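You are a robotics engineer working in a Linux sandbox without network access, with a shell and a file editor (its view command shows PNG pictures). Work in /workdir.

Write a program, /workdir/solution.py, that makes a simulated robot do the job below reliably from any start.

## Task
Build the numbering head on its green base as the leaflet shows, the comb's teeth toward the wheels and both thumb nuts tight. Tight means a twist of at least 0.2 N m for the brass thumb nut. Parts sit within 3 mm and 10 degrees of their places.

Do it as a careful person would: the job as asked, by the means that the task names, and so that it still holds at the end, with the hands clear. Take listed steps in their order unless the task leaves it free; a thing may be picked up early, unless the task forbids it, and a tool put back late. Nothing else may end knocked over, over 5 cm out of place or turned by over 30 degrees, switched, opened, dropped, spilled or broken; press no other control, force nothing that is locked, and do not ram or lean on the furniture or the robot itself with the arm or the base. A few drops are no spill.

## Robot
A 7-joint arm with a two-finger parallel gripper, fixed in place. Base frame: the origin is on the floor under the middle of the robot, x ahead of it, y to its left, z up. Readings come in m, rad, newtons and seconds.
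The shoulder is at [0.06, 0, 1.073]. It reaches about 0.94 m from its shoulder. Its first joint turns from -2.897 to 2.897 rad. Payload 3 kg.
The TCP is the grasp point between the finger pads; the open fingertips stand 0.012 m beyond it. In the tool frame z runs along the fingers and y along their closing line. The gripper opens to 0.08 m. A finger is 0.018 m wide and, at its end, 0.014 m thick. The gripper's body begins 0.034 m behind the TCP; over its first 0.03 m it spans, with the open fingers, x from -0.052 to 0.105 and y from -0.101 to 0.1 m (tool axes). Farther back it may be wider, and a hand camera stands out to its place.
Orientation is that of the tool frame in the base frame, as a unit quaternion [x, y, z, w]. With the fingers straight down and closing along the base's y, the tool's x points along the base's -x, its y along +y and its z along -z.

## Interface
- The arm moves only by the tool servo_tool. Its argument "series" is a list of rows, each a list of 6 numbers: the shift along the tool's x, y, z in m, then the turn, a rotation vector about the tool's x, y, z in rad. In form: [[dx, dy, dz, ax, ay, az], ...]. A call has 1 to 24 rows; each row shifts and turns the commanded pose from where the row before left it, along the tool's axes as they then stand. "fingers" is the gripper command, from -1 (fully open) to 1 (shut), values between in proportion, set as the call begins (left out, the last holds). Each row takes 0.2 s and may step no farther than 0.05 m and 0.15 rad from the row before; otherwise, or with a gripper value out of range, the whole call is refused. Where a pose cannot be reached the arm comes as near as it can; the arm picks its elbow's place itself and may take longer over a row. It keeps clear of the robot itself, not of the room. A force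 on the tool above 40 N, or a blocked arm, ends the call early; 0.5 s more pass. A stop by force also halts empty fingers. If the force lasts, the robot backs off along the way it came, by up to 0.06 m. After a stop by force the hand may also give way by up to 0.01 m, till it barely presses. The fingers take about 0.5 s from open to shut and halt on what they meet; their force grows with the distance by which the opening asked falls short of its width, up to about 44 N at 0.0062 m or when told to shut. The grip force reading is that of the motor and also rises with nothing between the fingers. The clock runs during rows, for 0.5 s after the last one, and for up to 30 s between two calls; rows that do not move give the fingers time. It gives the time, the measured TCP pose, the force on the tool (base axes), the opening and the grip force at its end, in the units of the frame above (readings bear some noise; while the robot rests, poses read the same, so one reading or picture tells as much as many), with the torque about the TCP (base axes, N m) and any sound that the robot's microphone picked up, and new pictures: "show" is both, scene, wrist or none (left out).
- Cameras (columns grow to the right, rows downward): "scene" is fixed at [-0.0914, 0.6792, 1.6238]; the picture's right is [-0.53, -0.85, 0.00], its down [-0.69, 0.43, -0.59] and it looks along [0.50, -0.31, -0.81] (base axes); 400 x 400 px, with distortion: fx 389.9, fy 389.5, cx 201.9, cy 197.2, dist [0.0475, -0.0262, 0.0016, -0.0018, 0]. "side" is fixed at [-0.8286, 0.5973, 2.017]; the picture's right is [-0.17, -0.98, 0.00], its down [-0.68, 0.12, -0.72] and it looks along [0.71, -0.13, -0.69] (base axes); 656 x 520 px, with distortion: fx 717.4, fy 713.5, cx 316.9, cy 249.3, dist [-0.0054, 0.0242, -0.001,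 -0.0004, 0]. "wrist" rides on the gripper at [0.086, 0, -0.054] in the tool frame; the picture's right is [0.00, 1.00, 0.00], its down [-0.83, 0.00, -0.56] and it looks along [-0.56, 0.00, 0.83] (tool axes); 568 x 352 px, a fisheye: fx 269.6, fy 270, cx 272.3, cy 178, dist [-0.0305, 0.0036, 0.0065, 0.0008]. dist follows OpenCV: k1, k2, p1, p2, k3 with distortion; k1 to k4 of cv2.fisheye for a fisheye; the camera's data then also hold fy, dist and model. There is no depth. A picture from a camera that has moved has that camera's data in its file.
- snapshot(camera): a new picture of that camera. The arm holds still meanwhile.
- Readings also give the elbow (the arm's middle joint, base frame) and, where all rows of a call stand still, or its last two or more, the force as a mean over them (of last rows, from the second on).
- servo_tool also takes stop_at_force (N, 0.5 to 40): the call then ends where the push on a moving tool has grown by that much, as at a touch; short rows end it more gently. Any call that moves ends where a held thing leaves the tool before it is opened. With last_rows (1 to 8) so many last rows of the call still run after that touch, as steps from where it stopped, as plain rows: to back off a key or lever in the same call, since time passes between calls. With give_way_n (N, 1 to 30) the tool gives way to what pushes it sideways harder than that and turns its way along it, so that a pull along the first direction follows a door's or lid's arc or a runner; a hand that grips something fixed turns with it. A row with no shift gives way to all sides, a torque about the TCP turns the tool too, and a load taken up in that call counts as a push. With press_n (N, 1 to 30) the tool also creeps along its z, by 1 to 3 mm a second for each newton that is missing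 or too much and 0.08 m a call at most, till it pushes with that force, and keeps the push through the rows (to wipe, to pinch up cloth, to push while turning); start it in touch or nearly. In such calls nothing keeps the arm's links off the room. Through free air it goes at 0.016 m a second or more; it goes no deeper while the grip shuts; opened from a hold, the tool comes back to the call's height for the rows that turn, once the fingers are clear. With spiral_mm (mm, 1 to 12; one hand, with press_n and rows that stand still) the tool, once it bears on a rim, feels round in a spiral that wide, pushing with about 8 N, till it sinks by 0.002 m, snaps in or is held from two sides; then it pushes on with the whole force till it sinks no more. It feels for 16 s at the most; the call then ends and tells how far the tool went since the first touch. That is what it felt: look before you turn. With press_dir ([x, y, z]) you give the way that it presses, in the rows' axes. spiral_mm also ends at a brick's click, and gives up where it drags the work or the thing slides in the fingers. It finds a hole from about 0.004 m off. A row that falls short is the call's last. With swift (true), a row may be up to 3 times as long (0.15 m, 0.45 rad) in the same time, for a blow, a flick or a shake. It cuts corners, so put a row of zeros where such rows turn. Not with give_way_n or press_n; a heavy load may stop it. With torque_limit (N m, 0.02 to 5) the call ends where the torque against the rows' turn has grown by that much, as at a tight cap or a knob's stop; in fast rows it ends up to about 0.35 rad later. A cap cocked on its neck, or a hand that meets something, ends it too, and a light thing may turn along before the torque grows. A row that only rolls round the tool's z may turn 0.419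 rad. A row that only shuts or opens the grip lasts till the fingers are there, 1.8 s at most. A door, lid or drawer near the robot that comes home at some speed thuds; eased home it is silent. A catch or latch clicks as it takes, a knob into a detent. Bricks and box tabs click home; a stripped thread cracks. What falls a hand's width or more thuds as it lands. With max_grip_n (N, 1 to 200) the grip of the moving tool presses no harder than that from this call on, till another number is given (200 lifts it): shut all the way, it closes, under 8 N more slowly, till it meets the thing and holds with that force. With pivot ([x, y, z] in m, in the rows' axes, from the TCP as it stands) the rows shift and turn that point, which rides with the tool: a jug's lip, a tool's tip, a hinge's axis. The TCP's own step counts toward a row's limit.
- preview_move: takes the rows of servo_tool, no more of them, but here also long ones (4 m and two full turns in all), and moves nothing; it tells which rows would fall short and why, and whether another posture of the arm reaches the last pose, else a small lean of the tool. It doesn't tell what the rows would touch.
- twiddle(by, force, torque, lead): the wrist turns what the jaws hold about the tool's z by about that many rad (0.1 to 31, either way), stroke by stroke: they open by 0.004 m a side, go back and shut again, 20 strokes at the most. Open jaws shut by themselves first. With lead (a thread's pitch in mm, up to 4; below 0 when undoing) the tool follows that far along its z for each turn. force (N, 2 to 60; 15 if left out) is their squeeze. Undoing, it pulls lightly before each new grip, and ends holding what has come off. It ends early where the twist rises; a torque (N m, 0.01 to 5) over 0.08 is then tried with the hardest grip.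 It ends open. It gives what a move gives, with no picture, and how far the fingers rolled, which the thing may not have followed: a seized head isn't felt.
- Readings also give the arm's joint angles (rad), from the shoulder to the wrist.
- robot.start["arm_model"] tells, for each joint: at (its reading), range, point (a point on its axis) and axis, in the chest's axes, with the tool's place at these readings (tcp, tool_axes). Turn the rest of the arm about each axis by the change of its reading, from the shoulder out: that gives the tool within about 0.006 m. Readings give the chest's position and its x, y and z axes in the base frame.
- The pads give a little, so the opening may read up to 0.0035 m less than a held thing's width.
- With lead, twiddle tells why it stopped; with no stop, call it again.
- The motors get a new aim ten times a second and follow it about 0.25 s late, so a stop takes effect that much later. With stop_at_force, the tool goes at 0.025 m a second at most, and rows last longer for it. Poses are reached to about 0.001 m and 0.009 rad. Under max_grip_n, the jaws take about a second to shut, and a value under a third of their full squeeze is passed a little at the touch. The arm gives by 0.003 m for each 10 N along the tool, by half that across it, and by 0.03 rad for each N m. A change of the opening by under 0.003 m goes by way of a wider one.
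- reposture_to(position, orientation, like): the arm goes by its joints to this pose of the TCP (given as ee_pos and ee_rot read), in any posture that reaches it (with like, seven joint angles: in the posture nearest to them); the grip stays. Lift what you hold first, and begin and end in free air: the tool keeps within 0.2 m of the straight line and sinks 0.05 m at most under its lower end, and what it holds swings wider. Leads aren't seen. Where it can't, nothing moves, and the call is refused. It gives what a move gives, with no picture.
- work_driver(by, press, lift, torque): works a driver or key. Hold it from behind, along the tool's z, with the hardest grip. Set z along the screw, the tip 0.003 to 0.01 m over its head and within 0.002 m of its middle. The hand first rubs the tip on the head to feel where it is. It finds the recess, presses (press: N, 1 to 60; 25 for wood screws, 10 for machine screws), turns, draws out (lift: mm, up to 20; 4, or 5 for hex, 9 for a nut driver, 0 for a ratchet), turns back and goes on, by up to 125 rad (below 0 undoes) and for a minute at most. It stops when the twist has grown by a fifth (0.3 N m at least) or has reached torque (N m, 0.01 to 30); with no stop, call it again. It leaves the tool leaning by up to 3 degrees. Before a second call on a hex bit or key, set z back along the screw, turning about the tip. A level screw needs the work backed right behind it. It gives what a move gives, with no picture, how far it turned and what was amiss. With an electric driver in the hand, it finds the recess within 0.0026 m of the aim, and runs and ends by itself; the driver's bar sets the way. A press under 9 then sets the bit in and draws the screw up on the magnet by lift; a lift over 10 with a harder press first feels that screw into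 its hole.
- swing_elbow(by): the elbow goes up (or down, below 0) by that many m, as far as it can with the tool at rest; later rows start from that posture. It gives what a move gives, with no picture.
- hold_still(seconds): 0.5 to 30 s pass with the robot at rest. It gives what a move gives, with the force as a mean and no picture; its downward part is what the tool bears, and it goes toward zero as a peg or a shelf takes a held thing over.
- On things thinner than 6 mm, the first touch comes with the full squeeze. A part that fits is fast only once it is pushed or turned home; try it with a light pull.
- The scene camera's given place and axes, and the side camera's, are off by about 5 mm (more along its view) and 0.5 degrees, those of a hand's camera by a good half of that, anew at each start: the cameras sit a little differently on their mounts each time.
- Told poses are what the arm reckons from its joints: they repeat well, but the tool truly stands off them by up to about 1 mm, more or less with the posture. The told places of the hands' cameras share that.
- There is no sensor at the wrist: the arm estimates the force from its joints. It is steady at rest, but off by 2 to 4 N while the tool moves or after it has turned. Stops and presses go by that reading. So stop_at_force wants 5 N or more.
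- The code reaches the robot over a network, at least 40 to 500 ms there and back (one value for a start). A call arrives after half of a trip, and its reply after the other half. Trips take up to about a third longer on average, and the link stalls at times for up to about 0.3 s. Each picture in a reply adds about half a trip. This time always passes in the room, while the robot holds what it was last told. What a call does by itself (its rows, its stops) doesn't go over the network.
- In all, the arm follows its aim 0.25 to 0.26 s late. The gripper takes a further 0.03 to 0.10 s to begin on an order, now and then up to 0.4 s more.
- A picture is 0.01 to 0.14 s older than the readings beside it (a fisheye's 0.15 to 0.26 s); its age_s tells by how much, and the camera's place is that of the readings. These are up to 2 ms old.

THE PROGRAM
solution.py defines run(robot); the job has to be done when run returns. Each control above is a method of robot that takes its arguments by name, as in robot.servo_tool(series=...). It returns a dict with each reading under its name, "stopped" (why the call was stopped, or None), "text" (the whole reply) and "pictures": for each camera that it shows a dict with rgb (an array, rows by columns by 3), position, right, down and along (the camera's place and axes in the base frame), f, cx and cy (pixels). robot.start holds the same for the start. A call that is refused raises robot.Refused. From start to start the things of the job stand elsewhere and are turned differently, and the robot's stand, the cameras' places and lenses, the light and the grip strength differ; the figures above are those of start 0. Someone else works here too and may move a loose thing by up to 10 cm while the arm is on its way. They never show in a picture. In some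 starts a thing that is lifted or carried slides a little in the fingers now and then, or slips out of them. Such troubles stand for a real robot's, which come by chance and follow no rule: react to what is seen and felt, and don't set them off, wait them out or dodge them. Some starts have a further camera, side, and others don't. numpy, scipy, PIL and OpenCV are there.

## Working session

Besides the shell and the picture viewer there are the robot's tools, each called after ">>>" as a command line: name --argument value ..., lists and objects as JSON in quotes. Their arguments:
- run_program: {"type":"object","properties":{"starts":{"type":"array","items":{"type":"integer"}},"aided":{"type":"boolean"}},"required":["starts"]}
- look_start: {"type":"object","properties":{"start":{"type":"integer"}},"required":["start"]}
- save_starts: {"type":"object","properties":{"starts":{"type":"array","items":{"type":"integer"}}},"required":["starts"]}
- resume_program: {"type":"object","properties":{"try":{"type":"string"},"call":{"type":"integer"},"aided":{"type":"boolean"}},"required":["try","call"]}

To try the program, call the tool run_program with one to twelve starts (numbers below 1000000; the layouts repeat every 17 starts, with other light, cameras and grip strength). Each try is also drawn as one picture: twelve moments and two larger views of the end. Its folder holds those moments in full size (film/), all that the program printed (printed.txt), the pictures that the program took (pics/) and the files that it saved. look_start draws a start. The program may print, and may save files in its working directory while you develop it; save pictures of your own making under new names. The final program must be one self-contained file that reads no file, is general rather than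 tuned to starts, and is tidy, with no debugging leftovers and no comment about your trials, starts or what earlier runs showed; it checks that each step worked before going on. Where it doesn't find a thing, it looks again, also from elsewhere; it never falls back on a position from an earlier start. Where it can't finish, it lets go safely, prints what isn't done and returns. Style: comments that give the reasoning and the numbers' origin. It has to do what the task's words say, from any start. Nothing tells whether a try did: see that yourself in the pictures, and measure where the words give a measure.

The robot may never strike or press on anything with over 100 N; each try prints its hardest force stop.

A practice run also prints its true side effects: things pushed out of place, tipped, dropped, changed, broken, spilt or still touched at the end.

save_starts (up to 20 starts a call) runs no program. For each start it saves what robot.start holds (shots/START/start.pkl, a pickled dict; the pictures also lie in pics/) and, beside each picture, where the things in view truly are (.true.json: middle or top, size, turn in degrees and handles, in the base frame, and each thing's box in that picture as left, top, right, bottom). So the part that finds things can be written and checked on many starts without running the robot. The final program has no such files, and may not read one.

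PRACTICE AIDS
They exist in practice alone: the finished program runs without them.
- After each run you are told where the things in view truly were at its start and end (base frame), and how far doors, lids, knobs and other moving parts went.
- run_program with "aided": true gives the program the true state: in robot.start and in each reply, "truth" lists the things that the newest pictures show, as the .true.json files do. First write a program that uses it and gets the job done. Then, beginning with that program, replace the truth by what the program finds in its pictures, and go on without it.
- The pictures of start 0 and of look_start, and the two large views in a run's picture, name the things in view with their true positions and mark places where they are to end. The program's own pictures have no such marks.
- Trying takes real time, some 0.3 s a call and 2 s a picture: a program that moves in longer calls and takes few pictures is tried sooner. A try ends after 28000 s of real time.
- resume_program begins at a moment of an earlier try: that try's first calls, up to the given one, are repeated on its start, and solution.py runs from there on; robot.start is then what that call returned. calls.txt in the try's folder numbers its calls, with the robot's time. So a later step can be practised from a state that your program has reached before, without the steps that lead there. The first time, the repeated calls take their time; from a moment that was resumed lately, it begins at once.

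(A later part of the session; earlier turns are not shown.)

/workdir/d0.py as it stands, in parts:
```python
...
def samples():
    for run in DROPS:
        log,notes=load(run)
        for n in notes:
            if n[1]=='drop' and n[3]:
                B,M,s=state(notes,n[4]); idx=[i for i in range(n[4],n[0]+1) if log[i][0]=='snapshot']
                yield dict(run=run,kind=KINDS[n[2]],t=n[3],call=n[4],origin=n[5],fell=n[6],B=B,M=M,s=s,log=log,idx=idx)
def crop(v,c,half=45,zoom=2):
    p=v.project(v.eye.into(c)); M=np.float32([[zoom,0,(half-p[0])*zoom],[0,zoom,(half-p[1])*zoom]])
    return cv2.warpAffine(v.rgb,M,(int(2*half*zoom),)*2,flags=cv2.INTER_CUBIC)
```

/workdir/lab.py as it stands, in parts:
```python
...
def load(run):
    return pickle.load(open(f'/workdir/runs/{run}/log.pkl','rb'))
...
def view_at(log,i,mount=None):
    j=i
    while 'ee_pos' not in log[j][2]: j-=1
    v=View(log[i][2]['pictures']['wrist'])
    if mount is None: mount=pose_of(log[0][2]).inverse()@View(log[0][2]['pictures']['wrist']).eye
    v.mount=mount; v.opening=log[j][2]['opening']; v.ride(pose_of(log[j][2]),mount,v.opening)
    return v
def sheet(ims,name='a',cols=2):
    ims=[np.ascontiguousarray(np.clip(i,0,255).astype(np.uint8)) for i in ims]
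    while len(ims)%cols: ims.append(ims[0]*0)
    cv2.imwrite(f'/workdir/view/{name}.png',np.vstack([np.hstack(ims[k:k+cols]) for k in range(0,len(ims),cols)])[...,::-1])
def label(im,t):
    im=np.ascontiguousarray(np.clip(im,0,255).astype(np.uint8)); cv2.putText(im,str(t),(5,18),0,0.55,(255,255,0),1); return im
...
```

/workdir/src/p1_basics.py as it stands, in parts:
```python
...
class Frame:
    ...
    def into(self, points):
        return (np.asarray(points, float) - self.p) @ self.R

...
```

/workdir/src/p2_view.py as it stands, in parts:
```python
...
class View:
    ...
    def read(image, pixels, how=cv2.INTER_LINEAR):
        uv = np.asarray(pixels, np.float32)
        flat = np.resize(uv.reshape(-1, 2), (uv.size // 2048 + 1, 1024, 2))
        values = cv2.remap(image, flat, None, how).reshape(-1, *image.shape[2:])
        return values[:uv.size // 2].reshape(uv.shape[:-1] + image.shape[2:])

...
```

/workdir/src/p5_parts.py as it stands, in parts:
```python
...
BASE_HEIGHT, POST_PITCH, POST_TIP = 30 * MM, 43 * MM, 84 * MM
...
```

```bash
cd /workdir && cat build.py dev/rec.py dev/resume.py dev/t8.py lab.py d0.py; ls runs | tail -60; nproc; free -g
```

```text
"""python3 build.py [dev|quick|final] [extra files]: joins src/p*.py into solution.py."""
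import sys,glob
mode=sys.argv[1]
text=''.join(open(f).read() for f in sorted(glob.glob('/workdir/src/p*.py')))
if mode=='final':
    text=''.join(l for l in text.splitlines(True) if '#DEV' not in l)
else:
    text+=''.join(open(f).read() for f in sys.argv[2:])
    rec=open('/workdir/dev/rec.py').read()
    text+=rec.replace('QUICK = False','QUICK = True') if mode=='quick' else rec
compile(text,'solution.py','exec')
open('/workdir/solution.py','w').write(text); print(len(text.splitlines()),'lines')


import pickle as _pickle, time as _time
np.set_printoptions(linewidth=200, suppress=True, precision=2)
QUICK = False
class _Rec:
    def __init__(s, robot):
        s._r = robot; s.start = robot.start; s.Refused = robot.Refused; s.log = [('start', {}, robot.start)]; s.notes=[]
        s.truth = robot.start.get('truth')
        s.known = []; s.tcp = np.zeros(3); s.base = None; s.watch()
    def watch(s):
        for t in s.truth or []:
            c = np.array(t['centre'])
            if np.linalg.norm(c - s.tcp) < 0.045 or (s.base is not None and flat_distance(c, s.base) < 0.05 and t['tilt'] < 5): continue
            if not any(k['name'] == t['name'] and np.linalg.norm(c - k['centre']) < 0.003 for k in s.known):
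                s.known.append(t)
                if len(s.log) > 18: LOG('   NEW', t['name'], c * 1e3, 'yaw', t['yaw'], 'tilt', t['tilt'], 'call', len(s.log) - 1)
    def __getattr__(s, name):
        f = getattr(s._r, name)
        def call(**k):
            r = f(**k); s.log.append((name, k, r))
            if r.get('truth'): s.truth = r['truth']
            if 'ee_pos' in r: s.tcp = np.array(r['ee_pos'])
            if name == 'snapshot': s.watch()
            if r.get('sound'): LOG('   sound', r['sound'], 'call', len(s.log)-1)
            return r
        return call
def NOTE(*a): REC.notes.append((len(REC.log)-1,)+tuple((x.p,x.R) if isinstance(x,Frame) else x for x in a))
def LOG(*a):
    with open('dev.txt','a') as f: print(*a,file=f)
_KN={'ratchet':RATCHET,'steel':STEEL,'letter':BRASS,'sleeve':SLEEVE,'comb':COMB,'plate':PLATE,'nut':NUT}
def ERR(kind,frame):
    T=[t for t in REC.truth or [] if any(n in t['name'] and k is kind for n,k in _KN.items())]
    if not T: return ''
    c=frame.out([0.006*(kind is COMB),0,-kind.height/2]); t=min(T,key=lambda t:np.linalg.norm(c-t['centre']))
    return 'err %s tilt %s'%(((c-t['centre'])*1e3).round(1),t['tilt'])+(' dyaw %.0f'%np.degrees(wrap(bearing(frame.R[:,0])-np.radians(t['yaw']))) if kind.flat_sides else '')
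def STOCK(bench): LOG('stock',[(p.kind.name[-5:],*(p.middle*1e3).round().astype(int).tolist()) for p in bench.loose])
def NUTYAW():
    T=[t for t in REC.truth or [] if 'nut' in t['name'] and flat_distance(t['centre'],REC.tcp)<0.02]
    return [(t['centre'][2],t['yaw']) for t in T]
def SEARCH(job,kind):
    """Stand-in for the search: takes pictures for later study, and uses the truth."""
    b=job.bench; seen=[]; here=at_height(job.arm.pose.p,b.table); out=facing_outward(job.arm,b.base)
    NOTE('search',kind.name,job.arm.mount,b.base)
    for y in (-0.22,0.03,0.28):
        job.look_at(Frame(at_height(b.base.p,b.table),turn_z(out)).out([0,y,0]),0.36,out,0.35); seen+=REC.truth or []
    T=[]
    for t in seen:
        if all(flat_distance(t['centre'],u['centre'])>0.004 for u in T) and not (flat_distance(t['centre'],b.base.p)<0.048 and t['tilt']<5 and t['centre'][2]>b.base.p[2]): T.append(t)
    old=b.loose; b.loose=[]
    for t in T:
        k=[k for n,k in _KN.items() if n in t['name']][0]; y=np.radians(t['yaw'])
        f=Frame(np.array(t['centre'])+UP*k.height/2-0.006*heading(y)*(k is COMB),turn_z(y))
        same=[p for p in old if p.kind is k and np.linalg.norm(p.frame.p-f.p)<0.004]
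        if same: b.loose.append(same[0]); continue
        LOG('  stray',t)
        views=[job.look_at(np.array(t['centre']),0.22,bearing(f.p-job.arm.shoulder)+d,0.1) for d in (-1,0,1)]
        NOTE('stray',k.name,t)
        if t['tilt']>10: raise SystemExit
        b.loose.append(Part(k,best_fit(k,views,[f.spun(a) for a in k.spins()] if k is RATCHET else [f],MM,MM)[1],views))
def SAVE(job):
    REC.base=job.bench.base.p
    F=lambda f:(f.p,f.R); b=job.bench
    REC.notes.append((len(REC.log)-1,'state',dict(mount=F(job.arm.mount),base=F(b.base),fixed=b.fixed,raised=b.raised,steps=len(job.steps),loose=[(p.kind.name,F(p.frame)) for p in b.loose])))
_run = run
def run(robot):
    global REC
    REC = _Rec(robot)
    try: _run(REC)
    except (Exception, SystemExit) as e:
        import traceback; LOG(traceback.format_exc()); print('CRASH', repr(e))
    finally:
        LOG('END t',[r['t'] for _,_,r in REC.log if 't' in r][-1],'cpu %.0f'%_time.process_time())
        _pickle.dump((REC.log, REC.notes), open('log.pkl', 'wb'))


def restore(robot, run, call):
    """A Job as it stood at the start of the step that holds this call of an earlier try."""
    log, notes = _pickle.load(open(f'/workdir/runs/{run}/log.pkl', 'rb'))
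    s = [n for n in notes if n[1] == 'state' and n[0] <= call][-1][2]
    live, robot.start = robot.start, log[0][2]
    job = Job(robot)
    robot.log[0] = log[0]
    arm = job.arm
    arm.mount = Frame(*s['mount'])
    arm.take_over(live if 'ee_pos' in live else [r for _, _, r in log[:call + 1] if 'ee_pos' in r][-1])
    b = job.bench = Bench.__new__(Bench)
    b.arm, b.base, b.fixed, b.raised = arm, Frame(*s['base']), s['fixed'], s['raised']
    b.table, b.tips = b.base.p[2] - BASE_HEIGHT, b.base.p[2] + POST_TIP
    kinds = {k.name: k for k, _ in STEPS}
    idx = [i for i, c in enumerate(log) if c[0] == 'snapshot'][1:4]
    job.views = [View(log[i][2]['pictures']['wrist']).ride(Frame(log[i-1][2]['ee_pos'], Rotation.from_quat(log[i-1][2]['ee_rot']).as_matrix()), arm.mount, 0.08) for i in idx]
    b.loose = [Part(kinds[n], Frame(*f), job.views) for n, f in s['loose']]
    job.steps = STEPS[16 - s['steps']:]
    b.built = [Part(k, b.base @ p) for k, p in STEPS[:16 - s['steps']]]
    return job


def run(robot):
    job = Job(robot); job.study_table(); arm, b = job.arm, job.bench
    rng = np.random.default_rng(int(b.base.p[0] * 1e6))
    order = [11, 12, 13, 14, 0, 1, 10, 2, 3, 15, 4]
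    out = facing_outward(arm, b.base)
    for i in order:
        job.steps = STEPS[i:]; kind = job.steps[0][0]
        LOG('STEP', kind.name, 'call', len(REC.log) - 1); SAVE(job)
        try:
            job.fetch(kind)
            load = job.load; origin = (arm.pose @ load.frame).p
            rel = b.release(kind, load.frame, job.goal)[1]
            goal = rel.raised(b.tips + 14 * MM - rel.out(load.points)[:, 2].min())
            boxes = np.r_[hand_boxes(arm.opening), [[load.points.min(0), load.points.max(0)]]]
            path = [arm.aim] + b.path(arm.aim, goal, boxes)
            s = np.r_[0, np.cumsum([np.linalg.norm(p.p - q.p) + 1e-6 for p, q in zip(path, path[1:])])]
            at = rng.uniform(0, s[-1]); k = np.searchsorted(s, at); w = (at - s[k - 1]) / (s[k] - s[k - 1])
            here = Frame(path[k - 1].p * (1 - w) + path[k].p * w, path[k].R if k > 1 else path[0].R)
            arm.go(*path[1:k], here)
            if kind.tall:
                arm.go(Frame(here.p + 0.01 * UP, turn(0.25 * heading(rng.uniform(0, 7))) @ here.R))
            LOG('drop at', b.base.into((arm.pose @ load.frame).p) * 1e3, 'share %.2f' % (at / s[-1]))
            fell = arm.pose.p
            arm.grip(kind.width + RELEASE); job.load = None; job.rise(0.04)
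        except Trouble as t:
            LOG('TROUBLE', t); fell = arm.pose.p; origin = fell
            arm.grip(0.06); job.load = None; job.rise(0.04)
        first_call = len(REC.log); known = list(REC.known); seen = []
        for y in (-0.22, 0.03, 0.28):
            job.look_at(Frame(at_height(b.base.p, b.table), turn_z(out)).out([0, y, 0]), 0.36, out, 0.35); seen += REC.truth or []
        new = [t for t in seen if _KN[[n for n in _KN if n in t['name']][0]] is kind
               and not any(k['name'] == t['name'] and np.linalg.norm(np.subtract(t['centre'], k['centre'])) < 0.003 for k in known)]
        if not new:
            LOG('nothing new'); NOTE('drop', kind.name, None, first_call, origin, fell); continue
        t = min(new, key=lambda t: flat_distance(t['centre'], fell)); c = np.array(t['centre'])
        for d in (-1.3, 0, 1.3):
            job.look_at(c + rng.normal(0, 0.005, 3), 0.2, bearing(c - arm.shoulder) + d, 0.15)
        LOG('landed', b.base.into(c) * 1e3, 'tilt', t['tilt'], 'moved %.0f' % (flat_distance(c, fell) * 1e3))
        NOTE('drop', kind.name, t, first_call, origin, fell)
"""Offline helpers: load the source pieces and recorded tries."""
import pickle,glob,json,sys,time
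for f in sorted(glob.glob('/workdir/src/p*.py')): exec(compile(open(f).read(),f,'exec'))
def load(run):
    return pickle.load(open(f'/workdir/runs/{run}/log.pkl','rb'))
def pose_of(r): return Frame(r['ee_pos'],Rotation.from_quat(r['ee_rot']).as_matrix())
def view_at(log,i,mount=None):
    j=i
    while 'ee_pos' not in log[j][2]: j-=1
    v=View(log[i][2]['pictures']['wrist'])
    if mount is None: mount=pose_of(log[0][2]).inverse()@View(log[0][2]['pictures']['wrist']).eye
    v.mount=mount; v.opening=log[j][2]['opening']; v.ride(pose_of(log[j][2]),mount,v.opening)
    return v
def sheet(ims,name='a',cols=2):
    ims=[np.ascontiguousarray(np.clip(i,0,255).astype(np.uint8)) for i in ims]
    while len(ims)%cols: ims.append(ims[0]*0)
    cv2.imwrite(f'/workdir/view/{name}.png',np.vstack([np.hstack(ims[k:k+cols]) for k in range(0,len(ims),cols)])[...,::-1])
def label(im,t):
    im=np.ascontiguousarray(np.clip(im,0,255).astype(np.uint8)); cv2.putText(im,str(t),(5,18),0,0.55,(255,255,0),1); return im
R9=[f'009_start{s}' for s in (1,2,3,6,7,8,11,12,15,19,25,27)]

def overlay(view,shape,frame,zoom=4,half=None,text=''):
    pts,px,n=draw(shape,view,view.eye.inverse()@frame)
    c=px.mean(0) if len(px) else view.centre
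    half=half or 50
    M=np.float32([[zoom,0,(half-c[0])*zoom],[0,zoom,(half-c[1])*zoom]])
    im=cv2.warpAffine(view.rgb,M,(int(2*half*zoom),)*2,flags=cv2.INTER_CUBIC)
    im=label(255*(np.clip(im,0,255)/255)**0.75,text)
    for p in px: cv2.circle(im,tuple(np.round((p*zoom+M[:,2])*8).astype(int).tolist()),8,(0,255,0),-1,cv2.LINE_AA,3)
    return im
np.set_printoptions(linewidth=200,suppress=True,precision=2)
LOG=NOTE=STOCK=SAVE=NUTYAW=lambda *a:None
ERR=lambda *a:''
def calls(log,a,b,B=None):
    for i in range(a,min(b,len(log))):
        n,k,r=log[i]
        if 'ee_pos' not in r: print(i,n); continue
        p=np.array(r['ee_pos']); p=B.into(p) if B else p
        print(i,n[:5],len(k.get('series',[])),{x:(round(y,2) if isinstance(y,float) else y) for x,y in k.items() if x!='series'},'t',r['t'],(p*1e3).round(1),'F',r['wrist_force'],'T',r['torque'],'op',r['opening'],(r['stopped'] or '')[:38],r.get('sound') or '')
def state(notes,call=10**9):
    s=[n for n in notes if n[1]=='state' and n[0]<=call][-1][2]
    return Frame(*s['base']),Frame(*s['mount']),s
class Rb: pass
def job_at(run,call):
    log,notes=load(run); B,M,s=state(notes,call)
    rb=Rb(); rb.start=log[0][2]; job=Job(rb); arm=job.arm; arm.mount=M
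    arm.take_over([r for _,_,r in log[:call+1] if 'ee_pos' in r][-1])
    b=job.bench=Bench.__new__(Bench); b.__dict__.update({k:v for k,v in s.items() if k in('fixed','raised')})
    b.arm,b.base=arm,B; b.table,b.tips=B.p[2]-BASE_HEIGHT,B.p[2]+POST_TIP
    kinds={k.name:k for k,_ in STEPS}
    job.views=[view_at(log,i,M) for i in [i for i,c in enumerate(log) if c[0]=='snapshot'][1:4]]
    b.loose=[Part(kinds[n],Frame(*f),job.views) for n,f in s['loose']]
    job.steps=STEPS[16-s['steps']:]; b.built=[Part(k,B@p) for k,p in STEPS[:16-s['steps']]]
    return job,log,notes
exec(open('/workdir/lab.py').read())
KINDS={k.name:k for k,_ in STEPS}
DROPS=[f'017_start{s}' for s in (107,111,115,116,118,119,123,129)]
def samples():
    for run in DROPS:
        log,notes=load(run)
        for n in notes:
            if n[1]=='drop' and n[3]:
                B,M,s=state(notes,n[4]); idx=[i for i in range(n[4],n[0]+1) if log[i][0]=='snapshot']
                yield dict(run=run,kind=KINDS[n[2]],t=n[3],call=n[4],origin=n[5],fell=n[6],B=B,M=M,s=s,log=log,idx=idx)
def crop(v,c,half=45,zoom=2):
    p=v.project(v.eye.into(c)); M=np.float32([[zoom,0,(half-p[0])*zoom],[0,zoom,(half-p[1])*zoom]])
    return cv2.warpAffine(v.rgb,M,(int(2*half*zoom),)*2,flags=cv2.INTER_CUBIC)
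002_start11
003_start0
006_start0
007_start0
008_start0
009_start1
009_start11
009_start12
009_start15
009_start19
009_start2
009_start25
009_start27
009_start3
009_start6
009_start7
009_start8
010_start1
010_start15
010_start27
010_start3
011_start3
012_start3
013_start3
014_start3
015_start102
015_start103
015_start104
015_start106
016_start102
017_start107
017_start111
017_start115
017_start116
017_start118
017_start119
017_start123
017_start129
2
               total        used        free      shared  buff/cache   available
Mem:               3           0           3           0           0           3
Swap:              0           0           0
```

View /workdir/start0/pics/000_scene.png

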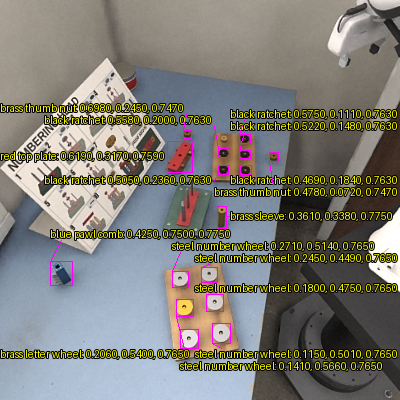

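```bash
cd /workdir && cat > d2.py <<'E'
exec(open('/workdir/d0.py').read())
for i,s in enumerate(samples()):
    B=s['B']; t=s['t']; tb=B.p[2]-BASE_HEIGHT
    print(i,s['run'][-3:],s['kind'].name[-7:],'fell h %3.0f'%((s['fell'][2]-tb)*1e3),'at',(B.into(s['fell'])[:2]*1e3).round(),'->',(B.into(t['centre'])[:2]*1e3).round(),'h %.0f'%((t['centre'][2]-tb)*1e3),'tilt',t['tilt'])
print(t)
E
python3 d2.py; cat runs/017_start107/printed.txt | head; python3 - <<'E'
import json
print(json.load(open('/workdir/shots/0/pics/000_scene.true.json')) if 0 else '')
import glob; print(glob.glob('/workdir/shots/0/**',recursive=True))
E
```

```text
0 107 sleeve fell h 205 at [-40.  -1.] -> [ 33. -75.] h 9 tilt 90
1 107 umb nut fell h 150 at [-196.   -4.] -> [-196.   -4.] h 19 tilt 0
2 107 l wheel fell h 147 at [115.  47.] -> [116.  46.] h 4 tilt 0
3 111 sleeve fell h 163 at [ 152. -118.] -> [ 160. -104.] h 35 tilt 0
4 111 comb fell h 135 at [-10. -97.] -> [-32. -78.] h 29 tilt 66
5 111 umb nut fell h 150 at [-126.   -5.] -> [-126.   -4.] h 7 tilt 0
6 111 ratchet fell h 147 at [-102.   92.] -> [-103.   91.] h 14 tilt 0
7 111 s wheel fell h 148 at [158.  53.] -> [156.  50.] h 32 tilt 4
8 111 ratchet fell h 147 at [-208.  140.] -> [-221.  138.] h 14 tilt 180
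9 111 l wheel fell h 147 at [162. 111.] -> [153. 119.] h 24 tilt 29
10 111 umb nut fell h 150 at [-170.  -72.] -> [-114.  -31.] h 7 tilt 0
11 115 sleeve fell h 204 at [43. 37.] -> [ 45. 221.] h 10 tilt 90
12 115 comb fell h 199 at [43. -1.] -> [121. -84.] h 11 tilt 90
13 115 p plate fell h 148 at [-50.  -8.] -> [-53. -39.] h 28 tilt 180
14 115 umb nut fell h 151 at [-60.  27.] -> [-59.  26.] h 33 tilt 7
15 115 ratchet fell h 147 at [-38.  35.] -> [-14.  79.] h 3 tilt 0
16 115 s wheel fell h 147 at [ 3. -1.] -> [0. 1.] h 35 tilt 0
17 115 ratchet fell h 146 at [-72.  46.] -> [-132.  111.] h 3 tilt 0
18 115 l wheel fell h 147 at [28.  9.] -> [23. 25.] h 36 tilt 155
19 115 umb nut fell h 150 at [-169.   30.] -> [-375.   84.] h 8 tilt 180
20 115 ratchet fell h 147 at [-93.  58.] -> [-93.  59.] h 3 tilt 0
21 116 sleeve fell h 147 at [  65. -142.] -> [102. -94.] h 9 tilt 90
22 116 comb fell h 211 at [61. -9.] -> [ 63. -73.] h 23 tilt 112
23 116 p plate fell h 147 at [-89. -27.] -> [-94. -32.] h 3 tilt 0
24 116 ratchet fell h 148 at [-13.   8.] -> [-58. 104.] h 2 tilt 180
25 116 s wheel fell h 148 at [192.  54.] -> [203.  53.] h 16 tilt 0
26 116 ratchet fell h 146 at [-239.   91.] -> [-239.   89.] h 14 tilt 0
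27 116 l wheel fell h 147 at [178. 108.] -> [176. 106.] h 23 tilt 178
28 116 umb nut fell h 151 at [ 37. -20.] -> [ 22. -52.] h 31 tilt 160
29 118 sleeve fell h 170 at [271. -50.] -> [ 249. -110.] h 9 tilt 90
30 118 comb fell h 149 at [ 337. -138.] -> [ 421. -206.] h 10 tilt 90
31 118 l wheel fell h 147 at [178.  89.] -> [190.  85.] h 23 tilt 176
32 118 ratchet fell h 146 at [-78.  24.] -> [-158.   25.] h 2 tilt 180
33 119 sleeve fell h 184 at [15. 94.] -> [74. 94.] h 9 tilt 90
34 119 comb fell h 223 at [ 221. -197.] -> [ 302. -155.] h 10 tilt 90
35 119 p plate fell h 147 at [-2. -1.] -> [ -1. -45.] h 27 tilt 180
36 123 sleeve fell h 205 at [70. 47.] -> [129. 111.] h 10 tilt 90
37 123 comb fell h 206 at [ 42. -67.] -> [  55. -125.] h 17 tilt 90
38 123 p plate fell h 146 at [-152.  -63.] -> [-135. -104.] h 8 tilt 14
39 123 ratchet fell h 101 at [-213.  132.] -> [-184.  107.] h 15 tilt 0
40 123 l wheel fell h 147 at [107.  15.] -> [108.  15.] h 5 tilt 0
41 123 s wheel fell h 147 at [191. -57.] -> [189. -59.] h 21 tilt 15
42 123 ratchet fell h 147 at [-83.  33.] -> [-124.   56.] h 3 tilt 180
43 123 umb nut fell h 112 at [ -7. 149.] -> [ -7. 149.] h 8 tilt 0
44 129 sleeve fell h 179 at [111. -71.] -> [ 153. -128.] h 10 tilt 90
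45 129 comb fell h 220 at [ 74. -48.] -> [107. -53.] h 17 tilt 90
46 129 p plate fell h 147 at [-79. -35.] -> [-88. -34.] h 23 tilt 19
47 129 umb nut fell h 150 at [-197.   30.] -> [-197.   31.] h 8 tilt 0
48 129 ratchet fell h 147 at [-16.  39.] -> [-16.  40.] h 27 tilt 0
{'name': 'black ratchet', 'centre': [0.35, 0.355, 0.766], 'size': [0.031, 0.027, 0.004], 'yaw': 13.0, 'tilt': 0, 'foot_top_z': [0.764, 0.768]}
CRASH Trouble("the arm didn't get to its goal")

['/workdir/shots/0/', '/workdir/shots/0/start.pkl', '/workdir/shots/0/pics', '/workdir/shots/0/pics/000_wrist.true.json', '/workdir/shots/0/pics/000_scene.png', '/workdir/shots/0/pics/000_side.true.json', '/workdir/shots/0/pics/000_wrist.json', '/workdir/shots/0/pics/000_scene.json', '/workdir/shots/0/pics/000_scene.true.json', '/workdir/shots/0/pics/000_wrist.png', '/workdir/shots/0/pics/000_side.json', '/workdir/shots/0/pics/000_side.png']
```

```bash
cd /workdir && for r in runs/01*; do echo $r picks $(grep -c ' pick ' $r/dev.txt) $(grep -h TROUBLE $r/dev.txt | cut -c1-80 | tr '\n' ';'); done; grep -h ' hand sup' runs/01[057]*/dev.txt | awk '{print}' | sort -k3 | head -12
```

```text
runs/010_start1 picks 0
runs/010_start15 picks 0
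runs/010_start27 picks 0
runs/010_start3 picks 0
runs/011_start3 picks 17
runs/012_start3 picks 2
runs/013_start3 picks 0
runs/014_start3 picks 0
runs/015_start102 picks 13 TROUBLE top plate no grip on it is within reach and clear of other things call 1;TROUBLE top plate no grip on it is within reach and clear of other things call 1;TROUBLE top plate no grip on it is within reach and clear of other things call 1;TROUBLE top plate no grip on it is within reach and clear of other things call 2;TROUBLE top plate no grip on it is within reach and clear of other things call 2;TROUBLE top plate no grip on it is within reach and clear of other things call 2;
runs/015_start103 picks 17 TROUBLE steel wheel it slipped out of the fingers call 83 None;
runs/015_start104 picks 11 TROUBLE brass wheel it slipped out of the fingers call 144 None;
runs/015_start106 picks 18 TROUBLE thumb nut it slipped out of the fingers call 217 None;
runs/016_start102 picks 0
runs/017_start107 picks 7 TROUBLE it is no longer where it was;
runs/017_start111 picks 11
runs/017_start115 picks 11
runs/017_start116 picks 11
runs/017_start118 picks 10 TROUBLE no grip on it is within reach and clear of other things;
runs/017_start119 picks 4
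runs/017_start123 picks 12 TROUBLE the fingers met something on the way down;
runs/017_start129 picks 6
 hand sup 0.36 [ 0.39 -0.1  -0.97] [ 0.04 -0.6  -0.93] err [ 0.2 -0.1  0.3] tilt 2 op 0.0296
 hand sup 0.37 [ 0.39  0.35 -0.88] [ 0.02 -0.06 -1.29] err [0.3 0.5 0.2] tilt 1 op 0.0298
 hand sup 0.38 [ 0.11  0.27 -0.57] [-0.04 -0.14  0.13] err [ 0.6 -0.1  0. ] tilt 1 op 0.0298
 hand sup 0.43 [-1.27  0.26 -1.14] [-0.06  0.63 -7.85] err [-0.4  0.4  0.8] tilt 1 op 0.0261
 hand sup 0.48 [-0.28  0.05 -0.  ] [ 0.   -0.01 -0.  ] err [-0.2  0.1  0.9] tilt 1 op 0.0374
 hand sup 0.48 [-3.16  0.01  0.22] [ 0.08 -0.96 -8.08] err [ 1.4  0.7 -0.8] tilt 0 op 0.0263
 hand sup 0.49 [ 0.08  0.09 -0.66] [-0.06  0.26  0.03] err [0.3 0.1 0.3] tilt 0 dyaw 0 op 0.0196
 hand sup 0.53 [ 0.29 -0.14 -1.08] [-0.07 -0.21  1.59] err [-0.2  0.2  0.3] tilt 2 op 0.03
 hand sup 0.53 [0.48 0.11 0.95] [-0.01 -1.41  0.  ] err [0.1 0.4 1.2] tilt 2 op 0.0244
 hand sup 0.56 [ 0.46  0.16 -0.61] [ 0.  -0.8 -0. ] err [ 0.5 -0.4  1.4] tilt 0 op 0.0255
 hand sup 0.56 [ 0.62  0.13 -0.59] [-0.01 -1.27 -0.  ] err [-0.9 -0.7 -0.2] tilt 0 op 0.0257
 hand sup 0.58 [ 0.24  0.08 -0.82] [-0.02 -1.88 -0.  ] err [0.6 0.5 1.5] tilt 0 op 0.0263
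```

```bash
cd /workdir && grep -n -B8 -A14 TROUBLE runs/015_start106/dev.txt | cut -c1-220; grep -n -B7 -A8 TROUBLE runs/017_start107/dev.txt | cut -c1-220;  tail -22 runs/017_start107/dev.txt | cut -c1-200; grep -n -B6 -A3 TROUBLE runs/017_start123/dev.txt | cut -c1-220; for s in 119 129; do tail -5 runs/017_start$s/dev.txt | cut -c1-200; done
```

```text
133- pick thumb nut yaw -0.90 lean 0.00 spare 291 open 0.046
134- hand sup 0.63 [ 0.32  0.15 -0.92] [-0.01 -0.91  0.  ] err [-0.4 -0.4  1.6] tilt 0 op 0.0263
135-  base sup 0.62 [-0.67  0.24  0.93] -0.1
136-   short stopped in row 3: the force on the tool changed by as much as was asked; the commanded pose now lies on the row's line, as far along as the tool got [ 0.22  0.1  -7.93  1.83  0.19 -0.79] [-0.3, -2.4, 1.7] [0
137- thread False depth 0.1 drop 0 F [-0.3, -2.4, 1.7] yaw 2.33
138-  turned, sank 0.8 caught False rose 0.0 [1.0, 0.5, -5.0]
139-   short None [ 0.42 -1.38  7.9   2.3   1.71 -5.93] [-2.6, -1.9, -16.4] [0.881, 0.539, -0.075, 1.834, 0.073, 0.782, 1.031]
140-   short stopped in row 3: the held thing left the tool; the commanded pose is now the measured one [    4.47    -1.05   -20.17    25.85     4.7  -2369.54] [-0.5, -1.3, -1.7] [0.88, 0.501, -0.073, 1.819, 0.063, 0.822
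141:TROUBLE thumb nut it slipped out of the fingers call 217 None
142-  base sup 0.63 [-0.16 -0.39  0.26] -0.5
143- seat sup 0.43 [-0.2  -0.25  6.28] True err [0.8 0.5 0.6] tilt 0 t 394.1
144- twiddle None 16.93 6 [(0.856, -148.0)] t 460.0
145-  base sup 0.71 [-0.18  0.73  0.76] 0.0
146- seat sup 0.45 [-0.46  0.26  4.62] True err [0.1 0.4 1.9] tilt 0 t 463.3
147- twiddle None 15.708 6 [(0.854, 27.0)] t 526.7
148-  base sup 0.71 [-0.07  0.14  0.74] 0.0
149- seat sup 0.41 [-0.37  0.2   2.13] True err [0.2 0.2 1.4] tilt 0 t 529.9
150-   twist -0.12 0.0244 26.3 1.8 [(0.854, 21.0)]
151-   twist 0.02 0.0244 26.2 2.4 [(0.853, 15.0)]
152-   twist 0.23 0.0244 26.1 6.5 [(0.853, 8.0)]
153-   twist 0.13 0.0244 26.1 5.5 [(0.853, 2.0)]
154-   short None [ -0.79   0.23   0.04   4.36   1.16 -95.78] [-5.8, -5.2, 1.5] [1.869, 1.548, -1.55, 1.744, 1.553, 1.553, 2.07]
155-   twist 0.05 0.0244 25.9 7.8 [(0.853, 1.0)]
16-   NEW blue pawl comb [388. 591. 775.] yaw -91.0 tilt 0 call 29
17-   NEW brass sleeve [361. 577. 749.] yaw 16.0 tilt 90 call 29
18-landed [ 33.19 -75.25 -20.6 ] tilt 90 moved 104
19-STEP comb call 39
20- hover comb sup 0.39 [ 5.5  -0.27  0.09] err [-8.3  0.4  0.6] tilt 0 dyaw -34
21-  teeth margin 0.01
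22- hover comb sup 0.24 [ 2.36 -0.34  0.04] err [-5.9 -0.   0.6] tilt 0 dyaw -33
23:TROUBLE it is no longer where it was
24-nothing new
25-STEP top plate call 51
26- hover top plate sup 0.81 [0.33 0.24 0.58] err [ 0.7 -0.2  0.2] tilt 0 dyaw -180
27- pick top plate yaw -2.25 lean 0.00 spare 147 open 0.052000000000000005
28-drop at [-223.52  -89.45   63.02] share 0.16
29-nothing new
30-STEP thumb nut call 65
31- hover thumb nut sup 0.42 [-0.18  1.88  0.39] err [ 0.1  0.2 -0.1] tilt 0
STEP black ratchet call 133
 hover black ratchet sup 0.61 [0.21 1.48 0.58] err [0.2 0.9 0.5] tilt 0
 pick black ratchet yaw -0.65 lean 0.00 spare 322 open 0.04948275200514976
drop at [-11.26   7.38 112.67] share 0.91
   NEW black ratchet [ 56. 260.   2.] yaw 137.0 tilt 180 call 143
   short None [  30.08  233.95 -787.48   52.08   60.78 -178.39] [0.9, 1.8, -0.6] [0.599, -0.911, 1.037, 3.035, 1.005, 1.182, 0.225]
   short None [  30.09  233.95 -787.58   52.08   60.78 -178.39] [1.0, 1.9, -0.8] [0.599, -0.913, 1.035, 3.035, 1.005, 1.182, 0.225]
Traceback (most recent call last):
  File "solution.py", line 1441, in run
    try: _run(REC)
         ~~~~^^^^^
  File "solution.py", line 1370, in run
    job.look_at(c + rng.normal(0, 0.005, 3), 0.2, bearing(c - arm.shoulder) + d, 0.15)
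    ~~~~~~~~~~~^^^^^^^^^^^^^^^^^^^^^^^^^^^^^^^^^^^^^^^^^^^^^^^^^^^^^^^^^^^^^^^^^^^^^^^
  File "solution.py", line 962, in look_at
    self.travel(self.arm.aimed_at(point, distance, tool_axes(yaw, pitch)), None if self.load else 0.08)
    ~~~~~~~~~~~^^^^^^^^^^^^^^^^^^^^^^^^^^^^^^^^^^^^^^^^^^^^^^^^^^^^^^^^^^^^^^^^^^^^^^^^^^^^^^^^^^^^^^^^
  File "solution.py", line 951, in travel
    raise Trouble("the arm didn't get to its goal")
<run_path>.Trouble: the arm didn't get to its goal

END t 244.3 cpu 17
31-landed [-134.9  -104.04  -22.29] tilt 14 moved 44
32-STEP thumb nut call 81
33- hover thumb nut sup 0.49 [5.02 1.28 0.63] err [-0.   0.4  0.2] tilt 0
34- hover thumb nut sup 0.56 [-0.91 -0.5   0.44] err [-0.9 -0.1  0.6] tilt 0
35- pick thumb nut yaw -0.88 lean 0.26 spare 29 open 0.046
36-   short stopped in row 7: the force on the tool changed by as much as was asked; the commanded pose now lies on the row's line, as far along as the tool got [-1.69  0.4  -4.46 -2.58 -0.31  2.22] [1.4, -0.9, 3.5] [0.4
37:TROUBLE the fingers met something on the way down
38-   NEW red top plate [639. 481. 746.] yaw 16.0 tilt 13 call 90
39-nothing new
40-STEP black ratchet call 94
  File "solution.py", line 951, in travel
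    raise Trouble("the arm didn't get to its goal")
<run_path>.Trouble: the arm didn't get to its goal

END t 186.9 cpu 16
  File "solution.py", line 951, in travel
    raise Trouble("the arm didn't get to its goal")
<run_path>.Trouble: the arm didn't get to its goal

END t 251.2 cpu 16
```

```bash
cd /workdir && cat > d3.py <<'E'
exec(open('/workdir/d0.py').read())
S=list(samples()); ims=[]
for i in (2,9,18,27,32,33,41,48):
    s=S[i]; v=view_at(s['log'],s['idx'][1],s['M']); ims.append(label(v.rgb,'%d %s'%(i,s['kind'].name)))
sheet(ims,cols=2)
E
python3 d3.py
```

```text
(no output)
```

View /workdir/view/a.png

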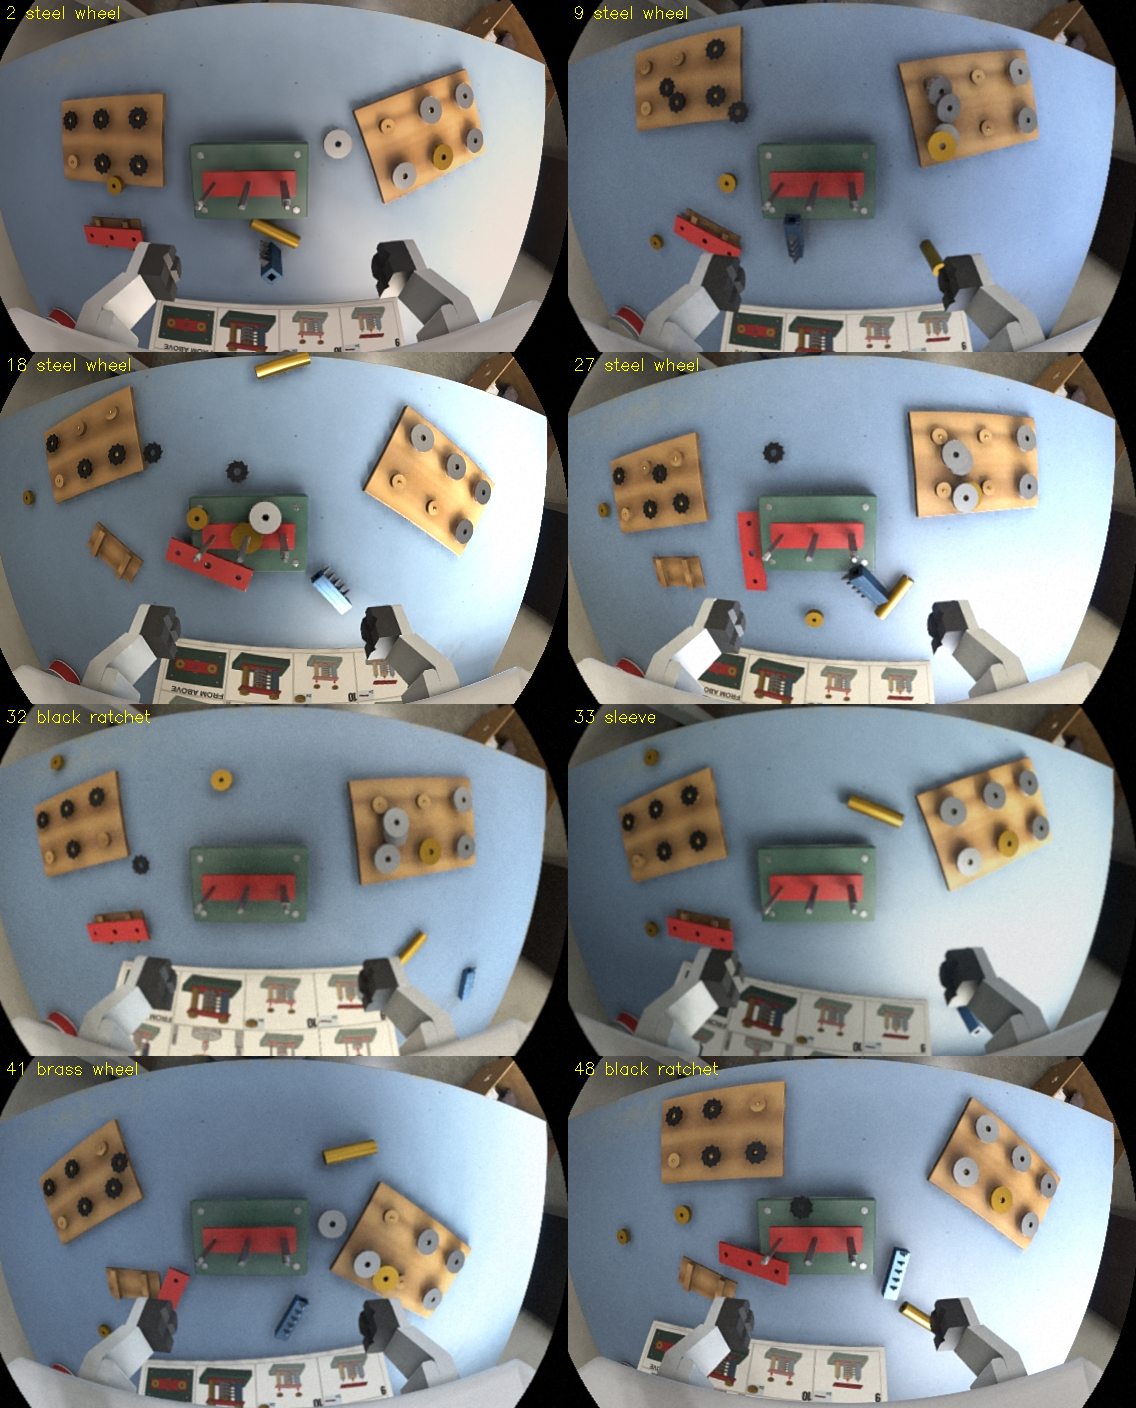

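```bash
cd /workdir && cat > d3.py <<'E'
exec(open('/workdir/d0.py').read())
S=list(samples()); ims=[]
for i in (19,28,14,5):
    s=S[i]; print(s['t'])
    for j in s['idx'][3:]:
        v=view_at(s['log'],j,s['M']); ims.append(label(255*(np.clip(crop(v,np.array(s['t']['centre']),28,6),0,255)/255)**0.7,'%d'%(i)))
sheet(ims,cols=3)
E
python3 d3.py
```

```text
{'name': 'brass thumb nut', 'centre': [0.607, 0.175, 0.747], 'size': [0.027, 0.027, 0.014], 'yaw': 126.0, 'tilt': 180, 'foot_top_z': [0.74, 0.754]}
{'name': 'brass thumb nut', 'centre': [0.352, 0.624, 0.771], 'size': [0.027, 0.027, 0.014], 'yaw': 152.0, 'tilt': 160, 'foot_top_z': [0.758, 0.783]}
{'name': 'brass thumb nut', 'centre': [0.426, 0.44, 0.772], 'size': [0.027, 0.027, 0.014], 'yaw': 81.0, 'tilt': 7, 'foot_top_z': [0.763, 0.781]}
{'name': 'brass thumb nut', 'centre': [0.352, 0.413, 0.747], 'size': [0.027, 0.027, 0.014], 'yaw': -90.0, 'tilt': 0, 'foot_top_z': [0.74, 0.754]}
```

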